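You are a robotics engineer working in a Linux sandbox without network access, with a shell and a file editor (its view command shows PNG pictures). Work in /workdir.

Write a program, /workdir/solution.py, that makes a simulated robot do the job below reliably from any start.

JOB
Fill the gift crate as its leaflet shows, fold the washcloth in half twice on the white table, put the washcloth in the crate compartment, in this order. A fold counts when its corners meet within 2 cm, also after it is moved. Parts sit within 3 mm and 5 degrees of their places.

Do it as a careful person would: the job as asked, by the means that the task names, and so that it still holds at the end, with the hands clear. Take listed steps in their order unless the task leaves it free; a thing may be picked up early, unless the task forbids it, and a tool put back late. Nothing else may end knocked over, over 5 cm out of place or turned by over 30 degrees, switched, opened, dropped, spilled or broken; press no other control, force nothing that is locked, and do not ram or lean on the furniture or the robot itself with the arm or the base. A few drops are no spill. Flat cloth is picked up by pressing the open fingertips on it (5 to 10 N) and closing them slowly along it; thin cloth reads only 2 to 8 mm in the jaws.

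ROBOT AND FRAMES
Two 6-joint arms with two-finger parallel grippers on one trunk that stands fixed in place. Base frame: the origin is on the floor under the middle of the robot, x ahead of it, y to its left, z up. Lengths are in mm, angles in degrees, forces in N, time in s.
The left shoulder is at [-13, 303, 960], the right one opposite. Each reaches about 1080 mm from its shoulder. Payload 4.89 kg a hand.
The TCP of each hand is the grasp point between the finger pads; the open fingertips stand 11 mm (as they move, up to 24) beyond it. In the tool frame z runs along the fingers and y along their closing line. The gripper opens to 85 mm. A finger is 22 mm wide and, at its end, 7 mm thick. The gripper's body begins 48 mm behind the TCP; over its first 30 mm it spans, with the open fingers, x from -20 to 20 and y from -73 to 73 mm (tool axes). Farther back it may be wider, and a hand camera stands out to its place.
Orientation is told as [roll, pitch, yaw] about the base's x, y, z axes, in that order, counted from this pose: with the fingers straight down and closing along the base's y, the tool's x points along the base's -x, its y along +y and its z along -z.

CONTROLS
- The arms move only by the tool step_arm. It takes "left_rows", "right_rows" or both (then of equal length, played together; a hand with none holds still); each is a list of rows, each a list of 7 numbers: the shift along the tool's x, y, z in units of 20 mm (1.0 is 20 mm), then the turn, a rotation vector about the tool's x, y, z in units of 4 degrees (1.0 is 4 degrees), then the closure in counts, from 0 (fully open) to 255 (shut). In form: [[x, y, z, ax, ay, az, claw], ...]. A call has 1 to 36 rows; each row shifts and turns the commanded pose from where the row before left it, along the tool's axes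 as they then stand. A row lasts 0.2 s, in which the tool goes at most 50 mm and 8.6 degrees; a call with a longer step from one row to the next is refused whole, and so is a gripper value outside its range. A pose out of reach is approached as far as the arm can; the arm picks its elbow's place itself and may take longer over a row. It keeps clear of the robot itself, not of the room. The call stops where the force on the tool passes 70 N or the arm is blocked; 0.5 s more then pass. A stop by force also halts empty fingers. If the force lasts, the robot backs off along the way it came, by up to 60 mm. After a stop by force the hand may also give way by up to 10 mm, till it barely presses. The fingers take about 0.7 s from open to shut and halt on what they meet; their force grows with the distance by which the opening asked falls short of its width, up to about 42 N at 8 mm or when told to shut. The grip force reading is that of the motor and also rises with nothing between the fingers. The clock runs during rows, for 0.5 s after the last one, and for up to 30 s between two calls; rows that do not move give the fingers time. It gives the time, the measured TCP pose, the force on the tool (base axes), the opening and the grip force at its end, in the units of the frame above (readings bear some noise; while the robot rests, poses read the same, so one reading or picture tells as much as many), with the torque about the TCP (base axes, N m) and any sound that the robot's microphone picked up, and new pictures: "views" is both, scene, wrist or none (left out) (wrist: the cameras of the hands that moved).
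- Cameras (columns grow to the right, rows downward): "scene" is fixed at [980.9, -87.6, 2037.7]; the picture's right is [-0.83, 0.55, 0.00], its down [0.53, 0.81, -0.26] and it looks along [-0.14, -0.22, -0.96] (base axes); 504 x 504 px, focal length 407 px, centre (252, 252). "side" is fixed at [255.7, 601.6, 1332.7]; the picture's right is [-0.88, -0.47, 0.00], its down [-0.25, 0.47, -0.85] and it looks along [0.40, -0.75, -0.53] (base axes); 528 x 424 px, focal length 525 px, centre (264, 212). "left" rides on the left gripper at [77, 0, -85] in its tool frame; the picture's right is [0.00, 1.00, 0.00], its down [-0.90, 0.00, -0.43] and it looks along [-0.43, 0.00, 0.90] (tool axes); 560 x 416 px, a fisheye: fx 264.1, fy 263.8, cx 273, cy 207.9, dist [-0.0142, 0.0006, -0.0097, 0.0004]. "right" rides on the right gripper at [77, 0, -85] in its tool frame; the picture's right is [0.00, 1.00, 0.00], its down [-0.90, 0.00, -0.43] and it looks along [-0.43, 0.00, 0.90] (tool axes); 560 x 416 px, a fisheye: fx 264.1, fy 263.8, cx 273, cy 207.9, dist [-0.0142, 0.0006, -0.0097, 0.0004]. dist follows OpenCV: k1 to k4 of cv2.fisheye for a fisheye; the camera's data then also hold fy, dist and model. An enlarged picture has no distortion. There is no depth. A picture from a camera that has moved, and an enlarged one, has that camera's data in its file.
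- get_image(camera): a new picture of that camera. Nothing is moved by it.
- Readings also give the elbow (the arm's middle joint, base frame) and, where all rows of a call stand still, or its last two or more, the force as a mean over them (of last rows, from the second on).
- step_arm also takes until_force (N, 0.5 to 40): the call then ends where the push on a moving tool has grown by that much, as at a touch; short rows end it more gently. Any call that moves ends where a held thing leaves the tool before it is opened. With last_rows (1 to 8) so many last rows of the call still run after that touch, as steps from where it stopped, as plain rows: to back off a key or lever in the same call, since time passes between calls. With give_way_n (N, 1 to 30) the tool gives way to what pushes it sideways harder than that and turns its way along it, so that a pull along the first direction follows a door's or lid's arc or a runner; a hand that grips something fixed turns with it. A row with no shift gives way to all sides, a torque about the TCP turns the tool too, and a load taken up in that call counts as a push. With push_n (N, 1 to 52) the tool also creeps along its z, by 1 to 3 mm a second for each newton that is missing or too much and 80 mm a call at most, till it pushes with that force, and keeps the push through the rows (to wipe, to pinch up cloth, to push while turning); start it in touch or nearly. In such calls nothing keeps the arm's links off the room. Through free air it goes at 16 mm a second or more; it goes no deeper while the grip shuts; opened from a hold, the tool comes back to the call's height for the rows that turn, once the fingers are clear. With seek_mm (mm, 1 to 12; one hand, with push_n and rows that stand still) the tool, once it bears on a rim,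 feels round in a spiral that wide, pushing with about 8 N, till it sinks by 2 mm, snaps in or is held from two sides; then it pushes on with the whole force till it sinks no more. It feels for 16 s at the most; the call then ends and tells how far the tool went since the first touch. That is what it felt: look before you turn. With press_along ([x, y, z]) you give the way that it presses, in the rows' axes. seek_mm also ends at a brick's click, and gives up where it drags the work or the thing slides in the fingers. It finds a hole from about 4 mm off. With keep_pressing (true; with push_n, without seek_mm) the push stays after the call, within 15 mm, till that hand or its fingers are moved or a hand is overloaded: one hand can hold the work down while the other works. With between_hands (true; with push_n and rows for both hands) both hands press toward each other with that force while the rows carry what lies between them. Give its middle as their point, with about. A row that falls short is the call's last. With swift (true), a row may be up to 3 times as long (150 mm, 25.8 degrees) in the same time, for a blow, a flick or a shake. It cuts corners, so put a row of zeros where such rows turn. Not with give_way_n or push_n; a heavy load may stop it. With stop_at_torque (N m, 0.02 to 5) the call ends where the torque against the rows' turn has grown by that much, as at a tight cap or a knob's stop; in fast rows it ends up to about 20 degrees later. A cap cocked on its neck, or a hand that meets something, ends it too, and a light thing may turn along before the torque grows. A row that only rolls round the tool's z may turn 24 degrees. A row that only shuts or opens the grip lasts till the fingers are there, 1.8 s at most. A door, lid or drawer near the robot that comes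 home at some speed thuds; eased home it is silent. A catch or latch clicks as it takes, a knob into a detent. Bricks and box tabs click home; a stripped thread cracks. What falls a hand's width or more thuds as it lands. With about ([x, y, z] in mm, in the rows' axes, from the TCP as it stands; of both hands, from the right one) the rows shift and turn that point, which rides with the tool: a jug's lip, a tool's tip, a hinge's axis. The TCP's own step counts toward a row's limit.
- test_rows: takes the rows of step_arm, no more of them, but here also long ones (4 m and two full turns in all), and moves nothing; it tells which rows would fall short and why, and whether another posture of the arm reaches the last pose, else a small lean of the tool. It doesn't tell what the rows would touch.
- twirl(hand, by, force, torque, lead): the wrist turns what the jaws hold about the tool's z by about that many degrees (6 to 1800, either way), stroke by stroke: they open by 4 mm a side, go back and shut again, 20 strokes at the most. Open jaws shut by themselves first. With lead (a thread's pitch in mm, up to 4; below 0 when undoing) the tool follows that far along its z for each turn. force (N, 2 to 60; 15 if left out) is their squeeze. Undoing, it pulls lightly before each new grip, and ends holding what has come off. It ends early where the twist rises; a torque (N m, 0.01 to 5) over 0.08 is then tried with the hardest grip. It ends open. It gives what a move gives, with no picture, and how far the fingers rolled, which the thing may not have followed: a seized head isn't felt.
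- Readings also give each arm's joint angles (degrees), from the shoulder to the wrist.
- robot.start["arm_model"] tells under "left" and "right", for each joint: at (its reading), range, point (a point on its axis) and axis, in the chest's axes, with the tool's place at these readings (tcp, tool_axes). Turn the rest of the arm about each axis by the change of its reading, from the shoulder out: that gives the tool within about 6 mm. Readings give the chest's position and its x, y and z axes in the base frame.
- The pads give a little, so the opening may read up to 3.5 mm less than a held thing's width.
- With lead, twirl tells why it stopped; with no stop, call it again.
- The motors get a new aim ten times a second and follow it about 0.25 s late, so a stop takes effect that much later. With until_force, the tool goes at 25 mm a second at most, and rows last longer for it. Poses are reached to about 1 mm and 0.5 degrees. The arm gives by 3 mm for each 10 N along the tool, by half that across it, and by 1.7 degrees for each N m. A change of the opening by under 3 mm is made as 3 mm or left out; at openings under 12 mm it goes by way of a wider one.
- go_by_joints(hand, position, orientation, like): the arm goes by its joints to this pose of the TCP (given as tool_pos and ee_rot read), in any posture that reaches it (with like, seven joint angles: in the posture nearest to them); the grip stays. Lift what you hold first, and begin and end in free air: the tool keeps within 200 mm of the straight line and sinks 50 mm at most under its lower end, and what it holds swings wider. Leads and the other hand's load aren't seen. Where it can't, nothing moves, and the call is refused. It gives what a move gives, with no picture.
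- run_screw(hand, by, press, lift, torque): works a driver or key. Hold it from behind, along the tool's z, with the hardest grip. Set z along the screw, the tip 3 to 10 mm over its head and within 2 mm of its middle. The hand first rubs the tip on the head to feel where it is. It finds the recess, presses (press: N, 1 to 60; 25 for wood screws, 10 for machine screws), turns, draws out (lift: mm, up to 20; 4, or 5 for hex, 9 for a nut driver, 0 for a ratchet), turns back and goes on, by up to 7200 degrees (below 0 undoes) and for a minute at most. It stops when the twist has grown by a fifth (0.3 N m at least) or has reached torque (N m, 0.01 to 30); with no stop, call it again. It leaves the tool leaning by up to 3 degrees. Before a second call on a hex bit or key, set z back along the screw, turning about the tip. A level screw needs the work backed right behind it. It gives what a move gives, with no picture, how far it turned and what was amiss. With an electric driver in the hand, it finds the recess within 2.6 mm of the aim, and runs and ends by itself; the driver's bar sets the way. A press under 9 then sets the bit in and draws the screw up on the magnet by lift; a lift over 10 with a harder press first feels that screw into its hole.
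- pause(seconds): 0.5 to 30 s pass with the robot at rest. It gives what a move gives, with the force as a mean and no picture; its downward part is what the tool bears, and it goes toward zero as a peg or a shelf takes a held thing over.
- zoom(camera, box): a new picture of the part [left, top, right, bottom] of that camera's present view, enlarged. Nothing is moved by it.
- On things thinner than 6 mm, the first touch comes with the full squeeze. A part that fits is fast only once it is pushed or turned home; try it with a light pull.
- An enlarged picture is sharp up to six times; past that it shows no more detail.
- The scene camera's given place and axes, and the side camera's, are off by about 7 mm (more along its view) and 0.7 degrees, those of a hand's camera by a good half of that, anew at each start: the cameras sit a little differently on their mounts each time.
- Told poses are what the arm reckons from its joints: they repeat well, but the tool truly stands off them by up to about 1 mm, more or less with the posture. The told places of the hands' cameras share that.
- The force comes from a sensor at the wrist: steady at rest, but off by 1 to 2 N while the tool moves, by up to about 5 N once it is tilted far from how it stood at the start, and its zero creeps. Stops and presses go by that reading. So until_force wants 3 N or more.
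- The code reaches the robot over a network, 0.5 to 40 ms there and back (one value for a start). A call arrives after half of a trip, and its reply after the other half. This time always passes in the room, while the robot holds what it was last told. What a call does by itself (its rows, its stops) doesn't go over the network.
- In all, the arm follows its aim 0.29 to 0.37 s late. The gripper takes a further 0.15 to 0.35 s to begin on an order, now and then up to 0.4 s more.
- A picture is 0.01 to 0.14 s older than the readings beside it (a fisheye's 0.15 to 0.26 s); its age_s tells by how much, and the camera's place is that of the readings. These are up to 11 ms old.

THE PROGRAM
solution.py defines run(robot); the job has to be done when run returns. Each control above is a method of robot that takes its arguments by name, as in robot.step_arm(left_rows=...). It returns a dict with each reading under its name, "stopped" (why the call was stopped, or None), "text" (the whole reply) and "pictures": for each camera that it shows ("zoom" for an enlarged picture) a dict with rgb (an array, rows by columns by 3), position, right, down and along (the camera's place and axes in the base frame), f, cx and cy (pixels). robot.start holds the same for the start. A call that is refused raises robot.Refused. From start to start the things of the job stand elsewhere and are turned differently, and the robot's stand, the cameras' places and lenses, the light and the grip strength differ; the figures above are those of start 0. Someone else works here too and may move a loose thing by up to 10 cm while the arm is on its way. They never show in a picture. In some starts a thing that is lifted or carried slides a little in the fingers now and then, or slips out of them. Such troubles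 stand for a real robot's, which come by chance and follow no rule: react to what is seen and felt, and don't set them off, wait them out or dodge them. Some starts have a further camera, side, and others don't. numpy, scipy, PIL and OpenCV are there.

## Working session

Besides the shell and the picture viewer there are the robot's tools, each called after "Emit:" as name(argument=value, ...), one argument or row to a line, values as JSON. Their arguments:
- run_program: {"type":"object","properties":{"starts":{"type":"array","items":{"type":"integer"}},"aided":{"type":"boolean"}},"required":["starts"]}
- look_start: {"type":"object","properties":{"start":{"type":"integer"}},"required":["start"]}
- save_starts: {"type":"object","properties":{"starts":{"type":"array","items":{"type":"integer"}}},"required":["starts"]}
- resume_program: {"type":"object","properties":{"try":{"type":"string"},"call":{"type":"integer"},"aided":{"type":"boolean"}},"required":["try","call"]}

Start 0 reads:
clock: 0.0
left_tool_pos: [558.3, -47.7, 1075.8]
left_ee_rot: [0.0, 0.1, 0.0]
left_force: [0.0, 0.0, 0.0]
left_moment: [0.0, 0.0, 0.0]
left_grip_width: 85.3
left_grip_force: 0.0
left_joint angles: [31.9, 25.0, 0.0, 69.0, 93.9, 90.0, 31.9]
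left_elbow: [209.0, 318.9, 1344.9]
right_tool_pos: [412.5, -534.5, 1021.1]
right_ee_rot: [0.0, 0.0, 0.0]
right_force: [0.0, 0.0, 0.0]
right_moment: [0.0, 0.0, 0.0]
right_grip_width: 85.3
right_grip_force: 0.0
right_joint angles: [-39.2, -18.3, 0.0, 123.2, 104.9, 90.0, -39.2]
right_elbow: [-39.0, -330.0, 1363.1]
chest position: [0.1, 0.1, 960.0]
chest axes: [[1.0, 0.0, 0.0], [0.0, 1.0, 0.0], [0.0, 0.0, 1.0]]
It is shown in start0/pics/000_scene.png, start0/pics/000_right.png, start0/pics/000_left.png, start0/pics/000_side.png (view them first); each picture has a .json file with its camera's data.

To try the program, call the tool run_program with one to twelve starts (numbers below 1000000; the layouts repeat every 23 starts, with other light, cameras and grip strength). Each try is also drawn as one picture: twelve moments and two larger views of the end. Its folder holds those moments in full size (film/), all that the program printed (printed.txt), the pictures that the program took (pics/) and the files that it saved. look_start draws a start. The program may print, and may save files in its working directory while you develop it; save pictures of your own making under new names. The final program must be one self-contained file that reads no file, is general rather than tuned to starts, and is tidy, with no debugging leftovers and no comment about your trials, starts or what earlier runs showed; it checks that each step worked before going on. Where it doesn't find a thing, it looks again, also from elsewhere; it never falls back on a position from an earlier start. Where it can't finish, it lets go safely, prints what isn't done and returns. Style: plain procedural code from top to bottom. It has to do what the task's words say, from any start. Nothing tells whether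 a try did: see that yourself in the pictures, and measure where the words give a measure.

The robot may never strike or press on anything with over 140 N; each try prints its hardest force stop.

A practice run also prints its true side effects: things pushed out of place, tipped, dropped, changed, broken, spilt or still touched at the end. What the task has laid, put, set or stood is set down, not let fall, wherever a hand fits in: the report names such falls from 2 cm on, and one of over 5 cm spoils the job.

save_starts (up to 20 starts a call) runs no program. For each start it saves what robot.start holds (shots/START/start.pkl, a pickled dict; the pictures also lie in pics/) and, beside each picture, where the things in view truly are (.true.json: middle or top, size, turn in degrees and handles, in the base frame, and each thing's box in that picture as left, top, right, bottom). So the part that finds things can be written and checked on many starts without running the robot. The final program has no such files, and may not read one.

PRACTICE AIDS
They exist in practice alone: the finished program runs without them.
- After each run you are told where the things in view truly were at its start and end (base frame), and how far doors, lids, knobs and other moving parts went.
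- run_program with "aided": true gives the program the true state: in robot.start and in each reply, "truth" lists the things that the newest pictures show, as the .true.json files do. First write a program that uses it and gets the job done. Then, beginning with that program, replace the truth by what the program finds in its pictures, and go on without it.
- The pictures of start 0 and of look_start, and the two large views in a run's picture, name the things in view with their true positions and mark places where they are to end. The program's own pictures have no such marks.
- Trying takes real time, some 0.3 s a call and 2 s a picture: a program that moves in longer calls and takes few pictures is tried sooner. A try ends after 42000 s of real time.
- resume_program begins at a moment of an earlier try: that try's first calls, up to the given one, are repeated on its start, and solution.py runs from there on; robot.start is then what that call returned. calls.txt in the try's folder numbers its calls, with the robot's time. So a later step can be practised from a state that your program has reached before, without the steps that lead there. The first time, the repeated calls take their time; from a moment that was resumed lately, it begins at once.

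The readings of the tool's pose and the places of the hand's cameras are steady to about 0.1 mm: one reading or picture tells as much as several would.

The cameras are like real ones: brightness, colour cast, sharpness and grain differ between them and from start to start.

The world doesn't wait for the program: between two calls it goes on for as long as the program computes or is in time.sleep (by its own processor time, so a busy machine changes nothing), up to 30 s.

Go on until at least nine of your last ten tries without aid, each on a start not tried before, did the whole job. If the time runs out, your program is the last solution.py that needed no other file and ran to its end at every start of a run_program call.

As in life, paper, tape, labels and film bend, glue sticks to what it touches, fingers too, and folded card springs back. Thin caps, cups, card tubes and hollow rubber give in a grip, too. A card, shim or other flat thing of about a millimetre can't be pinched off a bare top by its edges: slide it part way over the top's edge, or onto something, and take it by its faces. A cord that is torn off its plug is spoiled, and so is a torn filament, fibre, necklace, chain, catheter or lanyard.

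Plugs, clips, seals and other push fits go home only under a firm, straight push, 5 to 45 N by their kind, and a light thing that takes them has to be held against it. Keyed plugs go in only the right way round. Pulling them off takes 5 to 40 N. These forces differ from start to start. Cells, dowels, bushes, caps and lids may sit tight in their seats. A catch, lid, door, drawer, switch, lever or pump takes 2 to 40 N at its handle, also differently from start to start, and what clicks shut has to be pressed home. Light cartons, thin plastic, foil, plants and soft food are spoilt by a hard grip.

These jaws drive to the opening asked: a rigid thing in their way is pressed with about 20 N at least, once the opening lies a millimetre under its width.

```bash
cd /workdir; ls -laR . | head -50; cat start0/pics/*.json; nproc; python3 -c "import cv2, scipy, numpy; print(cv2.__version__, scipy.__version__, numpy.__version__)"
```

```text
.:
total 16
drwxr-xr-x  4 agent agent 4096 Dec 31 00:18 .
drwxr-xr-x 22 root  root  4096 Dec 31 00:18 ..
drwxr-xr-x  2 agent agent 4096 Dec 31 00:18 pics
drwxr-xr-x  3 agent agent 4096 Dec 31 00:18 start0

./pics:
total 8
drwxr-xr-x 2 agent agent 4096 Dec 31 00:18 .
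drwxr-xr-x 4 agent agent 4096 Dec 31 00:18 ..

./start0:
total 12
drwxr-xr-x 3 agent agent 4096 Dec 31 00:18 .
drwxr-xr-x 4 agent agent 4096 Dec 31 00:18 ..
drwxr-xr-x 2 agent agent 4096 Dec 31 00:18 pics

./start0/pics:
total 1356
drwxr-xr-x 2 agent agent   4096 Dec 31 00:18 .
drwxr-xr-x 3 agent agent   4096 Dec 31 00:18 ..
-rw-r--r-- 1 agent agent    266 Jan  1  1970 000_left.json
-rw-r--r-- 1 agent agent 306621 Jan  1  1970 000_left.png
-rw-r--r-- 1 agent agent    273 Jan  1  1970 000_right.json
-rw-r--r-- 1 agent agent 299331 Jan  1  1970 000_right.png
-rw-r--r-- 1 agent agent    196 Jan  1  1970 000_scene.json
-rw-r--r-- 1 agent agent 385933 Jan  1  1970 000_scene.png
-rw-r--r-- 1 agent agent    197 Jan  1  1970 000_side.json
-rw-r--r-- 1 agent agent 363440 Jan  1  1970 000_side.png
{"position": [482.1, -46.4, 1160.6], "right": [0.0, 1.0, 0.0004], "down": [0.9036, -0.0002, 0.4286], "along": [0.4286, 0.0003, -0.9036], "f": 264.1, "cx": 273.0, "cy": 207.9, "fy": 263.8, "dist": [-0.0142, 0.0006, -0.0097, 0.0004], "model": "fisheye", "age_s": 0.23}{"position": [336.3, -534.6, 1105.8], "right": [0.0006, 1.0, -0.0011], "down": [0.9027, -0.0001, 0.4304], "along": [0.4304, -0.0012, -0.9026], "f": 264.1, "cx": 273.0, "cy": 207.9, "fy": 263.8, "dist": [-0.0142, 0.0006, -0.0097, 0.0004], "model": "fisheye", "age_s": 0.194}{"position": [980.9, -87.6, 2037.7], "right": [-0.8348, 0.5506, 0.0], "down": [0.5312, 0.8055, -0.2628], "along": [-0.1447, -0.2194, -0.9649], "f": 407.0, "cx": 252.0, "cy": 252.0, "age_s": 0.031}{"position": [255.7, 601.6, 1332.7], "right": [-0.8827, -0.4699, 0.0], "down": [-0.2493, 0.4682, -0.8477], "along": [0.3983, -0.7483, -0.5305], "f": 524.9, "cx": 264.0, "cy": 212.0, "age_s": 0.025}2
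4.12.0 1.16.1 2.3.5
```

View /workdir/start0/pics/000_scene.png

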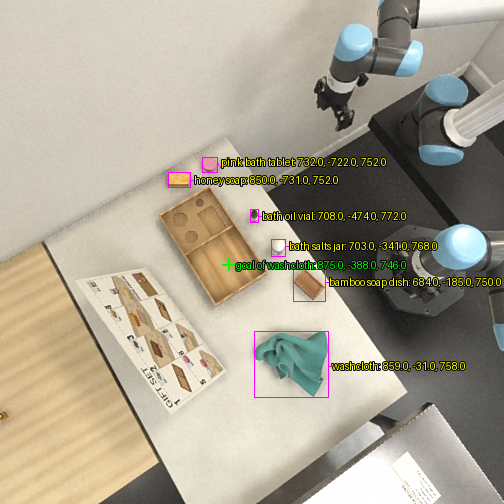

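View /workdir/start0/pics/000_right.png

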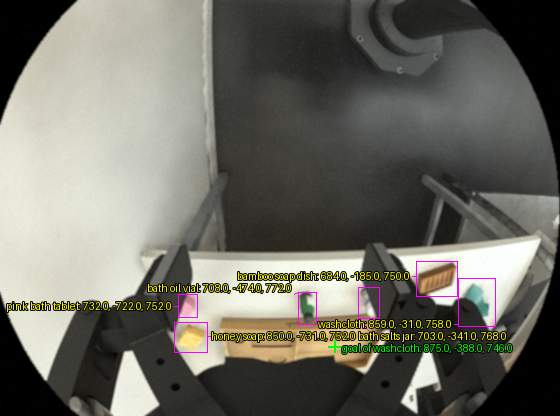

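View /workdir/start0/pics/000_left.png

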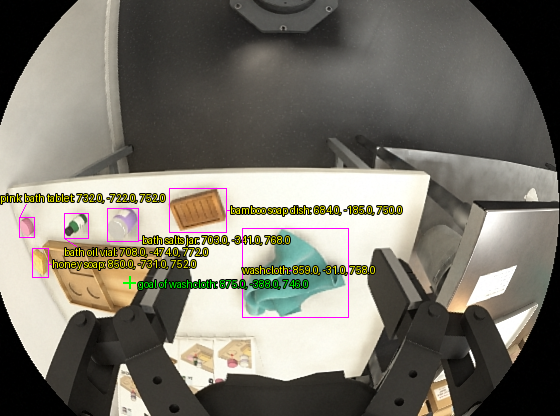

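View /workdir/start0/pics/000_side.png

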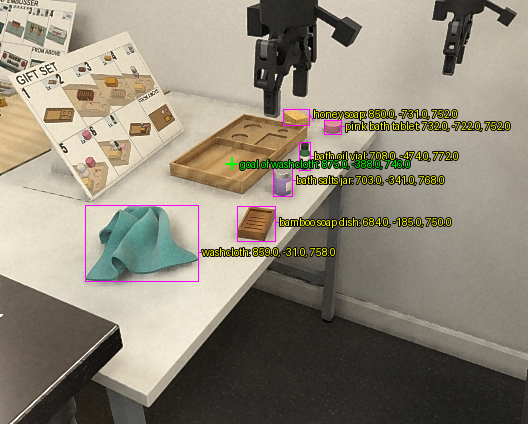

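Emit:
save_starts(
  starts=[0,1,2,3,4,5,6,7,8,9,10,11],
)

```text
shots/0: start.pkl, pics/000_scene.true.json, pics/000_right.true.json, pics/000_left.true.json, pics/000_side.true.json
shots/1: start.pkl, pics/000_scene.true.json, pics/000_right.true.json, pics/000_left.true.json, pics/000_side.true.json
shots/2: start.pkl, pics/000_scene.true.json, pics/000_right.true.json, pics/000_left.true.json, pics/000_side.true.json
shots/3: start.pkl, pics/000_scene.true.json, pics/000_right.true.json, pics/000_left.true.json, pics/000_side.true.json
shots/4: start.pkl, pics/000_scene.true.json, pics/000_right.true.json, pics/000_left.true.json, pics/000_side.true.json
shots/5: start.pkl, pics/000_scene.true.json, pics/000_right.true.json, pics/000_left.true.json, pics/000_side.true.json
shots/6: start.pkl, pics/000_scene.true.json, pics/000_right.true.json, pics/000_left.true.json, pics/000_side.true.json
shots/7: start.pkl, pics/000_scene.true.json, pics/000_right.true.json, pics/000_left.true.json, pics/000_side.true.json
shots/8: start.pkl, pics/000_scene.true.json, pics/000_right.true.json, pics/000_left.true.json, pics/000_side.true.json
shots/9: start.pkl, pics/000_scene.true.json, pics/000_right.true.json, pics/000_left.true.json, pics/000_side.true.json
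shots/10: start.pkl, pics/000_scene.true.json, pics/000_right.true.json, pics/000_left.true.json, pics/000_side.true.json
shots/11: start.pkl, pics/000_scene.true.json, pics/000_right.true.json, pics/000_left.true.json, pics/000_side.true.json
```

```bash
cd /workdir; cat > solution.py <<'EOF'
def run(robot):
    print({k:v for k,v in robot.start.items() if k not in ('pictures',)})
    r = robot.zoom(camera='side', box=[0,20,200,210])
    print(r['text'])
    r = robot.zoom(camera='scene', box=[70,260,230,420])
    r = robot.zoom(camera='scene', box=[150,180,280,310])
    r = robot.zoom(camera='scene', box=[240,315,340,415])
EOF
```

```text
(no output)
```

Emit:
run_program(
  starts=[0],
  aided=true,
)

```text
start 0: the program ran to its end; ended at 0 s after 4 calls; force stops 0; side effects: none; picture: runs/002_start0/film.png
truly, at the start (base frame, mm): bamboo soap dish middle [684.0, -185.0, 750.0], turned 104.0 degrees; honey soap middle [850.0, -731.0, 752.0], turned -32.0 degrees; bath salts jar middle [703.0, -341.0, 768.0], turned 4.0 degrees; pink bath tablet middle [732.0, -722.0, 752.0], turned -116.0 degrees; bath oil vial middle [708.0, -474.0, 772.0], turned 135.0 degrees; washcloth middle [859.0, -31.0, 758.0], its own corners [[918.0, 10.0, 743.0], [956.0, -85.0, 743.0], [727.0, -36.0, 743.0], [871.0, 104.0, 743.0]], 36% lying open; white table top [980.0, -272.0, 740.0], turned -90.0 degrees; crate compartment top [875.0, -388.0, 746.0], turned -90.0 degrees
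truly, at the end (base frame, mm): bamboo soap dish middle [684.0, -185.0, 750.0], turned 104.0 degrees; honey soap middle [850.0, -731.0, 752.0], turned -32.0 degrees; bath salts jar middle [703.0, -341.0, 768.0], turned 4.0 degrees; pink bath tablet middle [732.0, -722.0, 752.0], turned -116.0 degrees; bath oil vial middle [708.0, -474.0, 772.0], turned 135.0 degrees; washcloth middle [859.0, -31.0, 758.0], its own corners [[918.0, 10.0, 743.0], [956.0, -85.0, 743.0], [727.0, -36.0, 743.0], [871.0, 104.0, 743.0]], 36% lying open; white table top [980.0, -272.0, 740.0], turned -90.0 degrees; crate compartment top [875.0, -388.0, 746.0], turned -90.0 degrees
1.0, 752.0], 'size': [72.0, 45.0, 25.0], 'yaw': -32.0, 'tilt': 0, 'foot_top_z': [740.0, 765.0]}, {'name': 'bath salts jar', 'centre': [703.0, -341.0, 768.0], 'size': [42.0, 42.0, 56.0], 'yaw': 4.0, 'tilt': 0, 'foot_top_z': [740.0, 796.0]}, {'name': 'pink bath tablet', 'centre': [732.0, -722.0, 752.0], 'size': [48.0, 48.0, 24.0], 'yaw': -116.0, 'tilt': 0, 'foot_top_z': [740.0, 764.0]}, {'name': 'bath oil vial', 'centre': [708.0, -474.0, 772.0], 'size': [26.0, 26.0, 64.0], 'yaw': 135.0, 'tilt': 0, 'foot_top_z': [740.0, 804.0]}, {'name': 'washcloth', 'centre': [859.0, -31.0, 758.0], 'corners': [[956.0, -85.0, 743.0], [871.0, 104.0, 743.0], [727.0, -36.0, 743.0], [870.0, -112.0, 759.0]], 'top_z': 800.0, 'own_corners': [[918.0, 10.0, 743.0], [956.0, -85.0, 743.0], [727.0, -36.0, 743.0], [871.0, 104.0, 743.0]], 'lies_open': 0.36}, {'name': 'white table', 'top': [980.0, -272.0, 740.0], 'size': [1024.0, 700.0], 'yaw': -90.0}, {'name': 'crate compartment', 'top': [875.0, -388.0, 746.0], 'size': [189.0, 188.0], 'yaw': -90.0}], 'arm_model': {'left': {'at': [31.87, 24.97, 0.0, 69.0, 93.87, 89.99, 31.89], 'range': [[-170.0, 170.0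], [-95.0, 112.0], [0.0, 0.0], [2.0, 164.0], [-66.0, 273.0], [-170.0, 170.0], [-175.0, 175.0]], 'point': [[60.0, 420.0, 0.0], [-12.9, 302.8, 0.0], [-12.9, 302.8, 0.0], [208.7, 319.3, 385.3], [540.8, 112.9, 358.1], [473.8, 5.0, 358.1], [558.6, -47.7, 257.9]], 'axis': [[0.0, 0.0, -1.0], [0.5279, 0.8493, 0.0], [0.0, 0.0, 0.0], [0.5279, 0.8493, 0.0], [-0.5279, -0.8493, 0.0], [0.8493, -0.5279, -0.0018], [0.0016, -0.0009, 1.0]], 'slides': [False, False, False, False, False, False, False], 'tcp': [558.3, -47.6, 115.9], 'tool_axes': [[-1.0, -0.0004, 0.0016], [-0.0004, 1.0, 0.0009], [-0.0016, 0.0009, -1.0]]}, 'right': {'at': [-39.21, -18.32, 0.0, 123.15, 104.87, 90.02, -39.18], 'range': [[-170.0, 170.0], [-95.0, 112.0], [0.0, 0.0], [2.0, 164.0], [-66.0, 273.0], [-170.0, 170.0], [-175.0, 175.0]], 'point': [[60.0, -420.0, 0.0], [147.2, -313.1, 0.0], [147.2, -313.1, 0.0], [-39.1, -330.1, 403.5], [254.5, -569.7, 303.1], [334.8, -471.3, 303.1], [412.3, -534.6, 203.2]], 'axis': [[0.0, 0.0, 1.0], [0.6322, 0.7748, 0.0], [0.0, 0.0, 0.0], [0.6322, 0.7748, 0.0], [-0.6322, -0.7748, 0.0], [-0.7748, 0.6322, -0.0005], [0.0002, -0.0006, -1.0]], 'slides': [False, False, False, False, False, False, False], 'tcp': [412.4, -534.6, 61.1], 'tool_axes': [[-1.0, 0.0005, -0.0002], [0.0005, 1.0, -0.0006], [0.0002, -0.0006, -1.0]]}}}
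2.23 times; it has an f, cx and cy of its own
```

```bash
cd /workdir; ls -R runs | head -50; cat runs/002_start0/printed.txt | head -c 3000; echo; cat runs/002_start0/calls.txt; cat shots/0/pics/000_scene.true.json
```

```text
runs:
002_start0

runs/002_start0:
calls.txt
film
film.png
pics
printed.txt
solution.py

runs/002_start0/film:
00_0s.png
01_0s.png
02_0s.png
03_0s.png
04_0s.png
05_0s.png
06_0s.png
07_0s.png
08_0s.png
09_0s.png
10_0s.png
11_0s.png

runs/002_start0/pics:
000_left.json
000_left.png
000_right.json
000_right.png
000_scene.json
000_scene.png
000_side.json
000_side.png
001_zoom.json
001_zoom.png
002_zoom.json
002_zoom.png
003_zoom.json
003_zoom.png
004_zoom.json
004_zoom.png
{'stopped': None, 'text': 'clock: 0.0\nleft_tool_pos: [558.3, -47.7, 1075.8]\nleft_ee_rot: [0.0, 0.1, 0.0]\nleft_force: [0.0, 0.0, 0.0]\nleft_moment: [0.0, 0.0, 0.0]\nleft_grip_width: 85.3\nleft_grip_force: 0.0\nleft_joint angles: [31.9, 25.0, 0.0, 69.0, 93.9, 90.0, 31.9]\nleft_elbow: [209.0, 318.9, 1344.9]\nright_tool_pos: [412.5, -534.5, 1021.1]\nright_ee_rot: [0.0, 0.0, 0.0]\nright_force: [0.0, 0.0, 0.0]\nright_moment: [0.0, 0.0, 0.0]\nright_grip_width: 85.3\nright_grip_force: 0.0\nright_joint angles: [-39.2, -18.3, 0.0, 123.2, 104.9, 90.0, -39.2]\nright_elbow: [-39.0, -330.0, 1363.1]\nchest position: [0.1, 0.1, 960.0]\nchest axes: [[1.0, 0.0, 0.0], [0.0, 1.0, 0.0], [0.0, 0.0, 1.0]]', 'clock': 0.0, 'left_tool_pos': [558.3, -47.7, 1075.8], 'left_ee_rot': [0.0, 0.1, 0.0], 'left_force': [0.0, 0.0, 0.0], 'left_moment': [0.0, 0.0, 0.0], 'left_grip_width': 85.3, 'left_grip_force': 0.0, 'left_joint angles': [31.9, 25.0, 0.0, 69.0, 93.9, 90.0, 31.9], 'left_elbow': [209.0, 318.9, 1344.9], 'right_tool_pos': [412.5, -534.5, 1021.1], 'right_ee_rot': [0.0, 0.0, 0.0], 'right_force': [0.0, 0.0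, 0.0], 'right_moment': [0.0, 0.0, 0.0], 'right_grip_width': 85.3, 'right_grip_force': 0.0, 'right_joint angles': [-39.2, -18.3, 0.0, 123.2, 104.9, 90.0, -39.2], 'right_elbow': [-39.0, -330.0, 1363.1], 'chest position': [0.1, 0.1, 960.0], 'chest axes': [[1.0, 0.0, 0.0], [0.0, 1.0, 0.0], [0.0, 0.0, 1.0]], 'truth': [{'name': 'bamboo soap dish', 'centre': [684.0, -185.0, 750.0], 'size': [90.0, 56.0, 20.0], 'yaw': 104.0, 'tilt': 0, 'foot_top_z': [740.0, 760.0]}, {'name': 'honey soap', 'centre': [850.0, -731.0, 752.0], 'size': [72.0, 45.0, 25.0], 'yaw': -32.0, 'tilt': 0, 'foot_top_z': [740.0, 765.0]}, {'name': 'bath salts jar', 'centre': [703.0, -341.0, 768.0], 'size': [42.0, 42.0, 56.0], 'yaw': 4.0, 'tilt': 0, 'foot_top_z': [740.0, 796.0]}, {'name': 'pink bath tablet', 'centre': [732.0, -722.0, 752.0], 'size': [48.0, 48.0, 24.0], 'yaw': -116.0, 'tilt': 0, 'foot_top_z': [740.0, 764.0]}, {'name': 'bath oil vial', 'centre': [708.0, -474.0, 772.0], 'size': [26.0, 26.0, 64.0], 'yaw': 135.0, 'tilt': 0, 'foot_top_z': [740.0, 804.0]}, {'name': 'washcloth', 'centre': [859.0, -31.0, 758.0], 'corners': [[956.0, -85.0, 743.0], [871.0, 104.0, 743.0], [727.0, -36.0, 743.0], [870.0, -112.0, 759.0]], 'top_z': 800.0, 'own_corners': [[918.0, 10.0, 743.0], [956.0, -85.0, 743.0], [727.0, -36.0, 743.0], [871.0, 104.0, 743.0]], 'lies_open': 0.36}, {'name': 'white table', 'top': [980.0, -272.0, 740.0], 'size': [1024.0, 700.0], 'yaw': -90.0}, {'name': 'crate compartment', 'top': [875.0, -388.0, 746.0], 'size': [189.0, 188.0], 'yaw': -90.0}], 'arm_model': {'left': {'at': [31.87, 24.97, 0.0, 69.0, 93.87, 89.99, 31.89], 'range': [[-170.0, 170.0], [-95.0, 112.0], [0.0, 0.0], [2.0, 164.0], [-66.0, 273.0], [-170.0, 170.0], [-175.0, 175.0]], 'point': [[60.0, 420.0, 0.0], [-12.9, 302.8, 0.0], [-12.9, 302.8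, 0.0], [208.7, 319.3, 385.3], [540.8, 112.9, 358.1], [473.8, 5.0, 358.1], [558.6, -47.7, 257.9]], 'a
1 0.0 s zoom
2 0.1 s zoom
3 0.1 s zoom
4 0.1 s zoom
{"time_s": 0.0, "things": [{"name": "bamboo soap dish", "centre": [684.0, -185.0, 750.0], "size": [90.0, 56.0, 20.0], "yaw": 104.0, "tilt": 0, "foot_top_z": [740.0, 760.0], "box": [293, 269, 325, 301]}, {"name": "honey soap", "centre": [850.0, -731.0, 752.0], "size": [72.0, 45.0, 25.0], "yaw": -32.0, "tilt": 0, "foot_top_z": [740.0, 765.0], "box": [168, 172, 190, 187]}, {"name": "bath salts jar", "centre": [703.0, -341.0, 768.0], "size": [42.0, 42.0, 56.0], "yaw": 4.0, "tilt": 0, "foot_top_z": [740.0, 796.0], "box": [271, 239, 285, 256]}, {"name": "pink bath tablet", "centre": [732.0, -722.0, 752.0], "size": [48.0, 48.0, 24.0], "yaw": -116.0, "tilt": 0, "foot_top_z": [740.0, 764.0], "box": [202, 157, 217, 172]}, {"name": "bath oil vial", "centre": [708.0, -474.0, 772.0], "size": [26.0, 26.0, 64.0], "yaw": 135.0, "tilt": 0, "foot_top_z": [740.0, 804.0], "box": [250, 209, 258, 222]}, {"name": "washcloth", "centre": [859.0, -31.0, 758.0], "corners": [[956.0, -85.0, 743.0], [871.0, 104.0, 743.0], [727.0, -36.0, 743.0], [870.0, -112.0, 759.0]], "top_z": 800.0, "own_corners": [[918.0, 10.0, 743.0], [956.0, -85.0, 743.0], [727.0, -36.0, 743.0], [871.0, 104.0, 743.0]], "lies_open": 0.36, "box": [254, 331, 328, 397]}, {"name": "white table", "top": [980.0, -272.0, 740.0], "size": [1024.0, 700.0], "yaw": -90.0}, {"name": "crate compartment", "top": [875.0, -388.0, 746.0], "size": [189.0, 188.0], "yaw": -90.0}]}
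```

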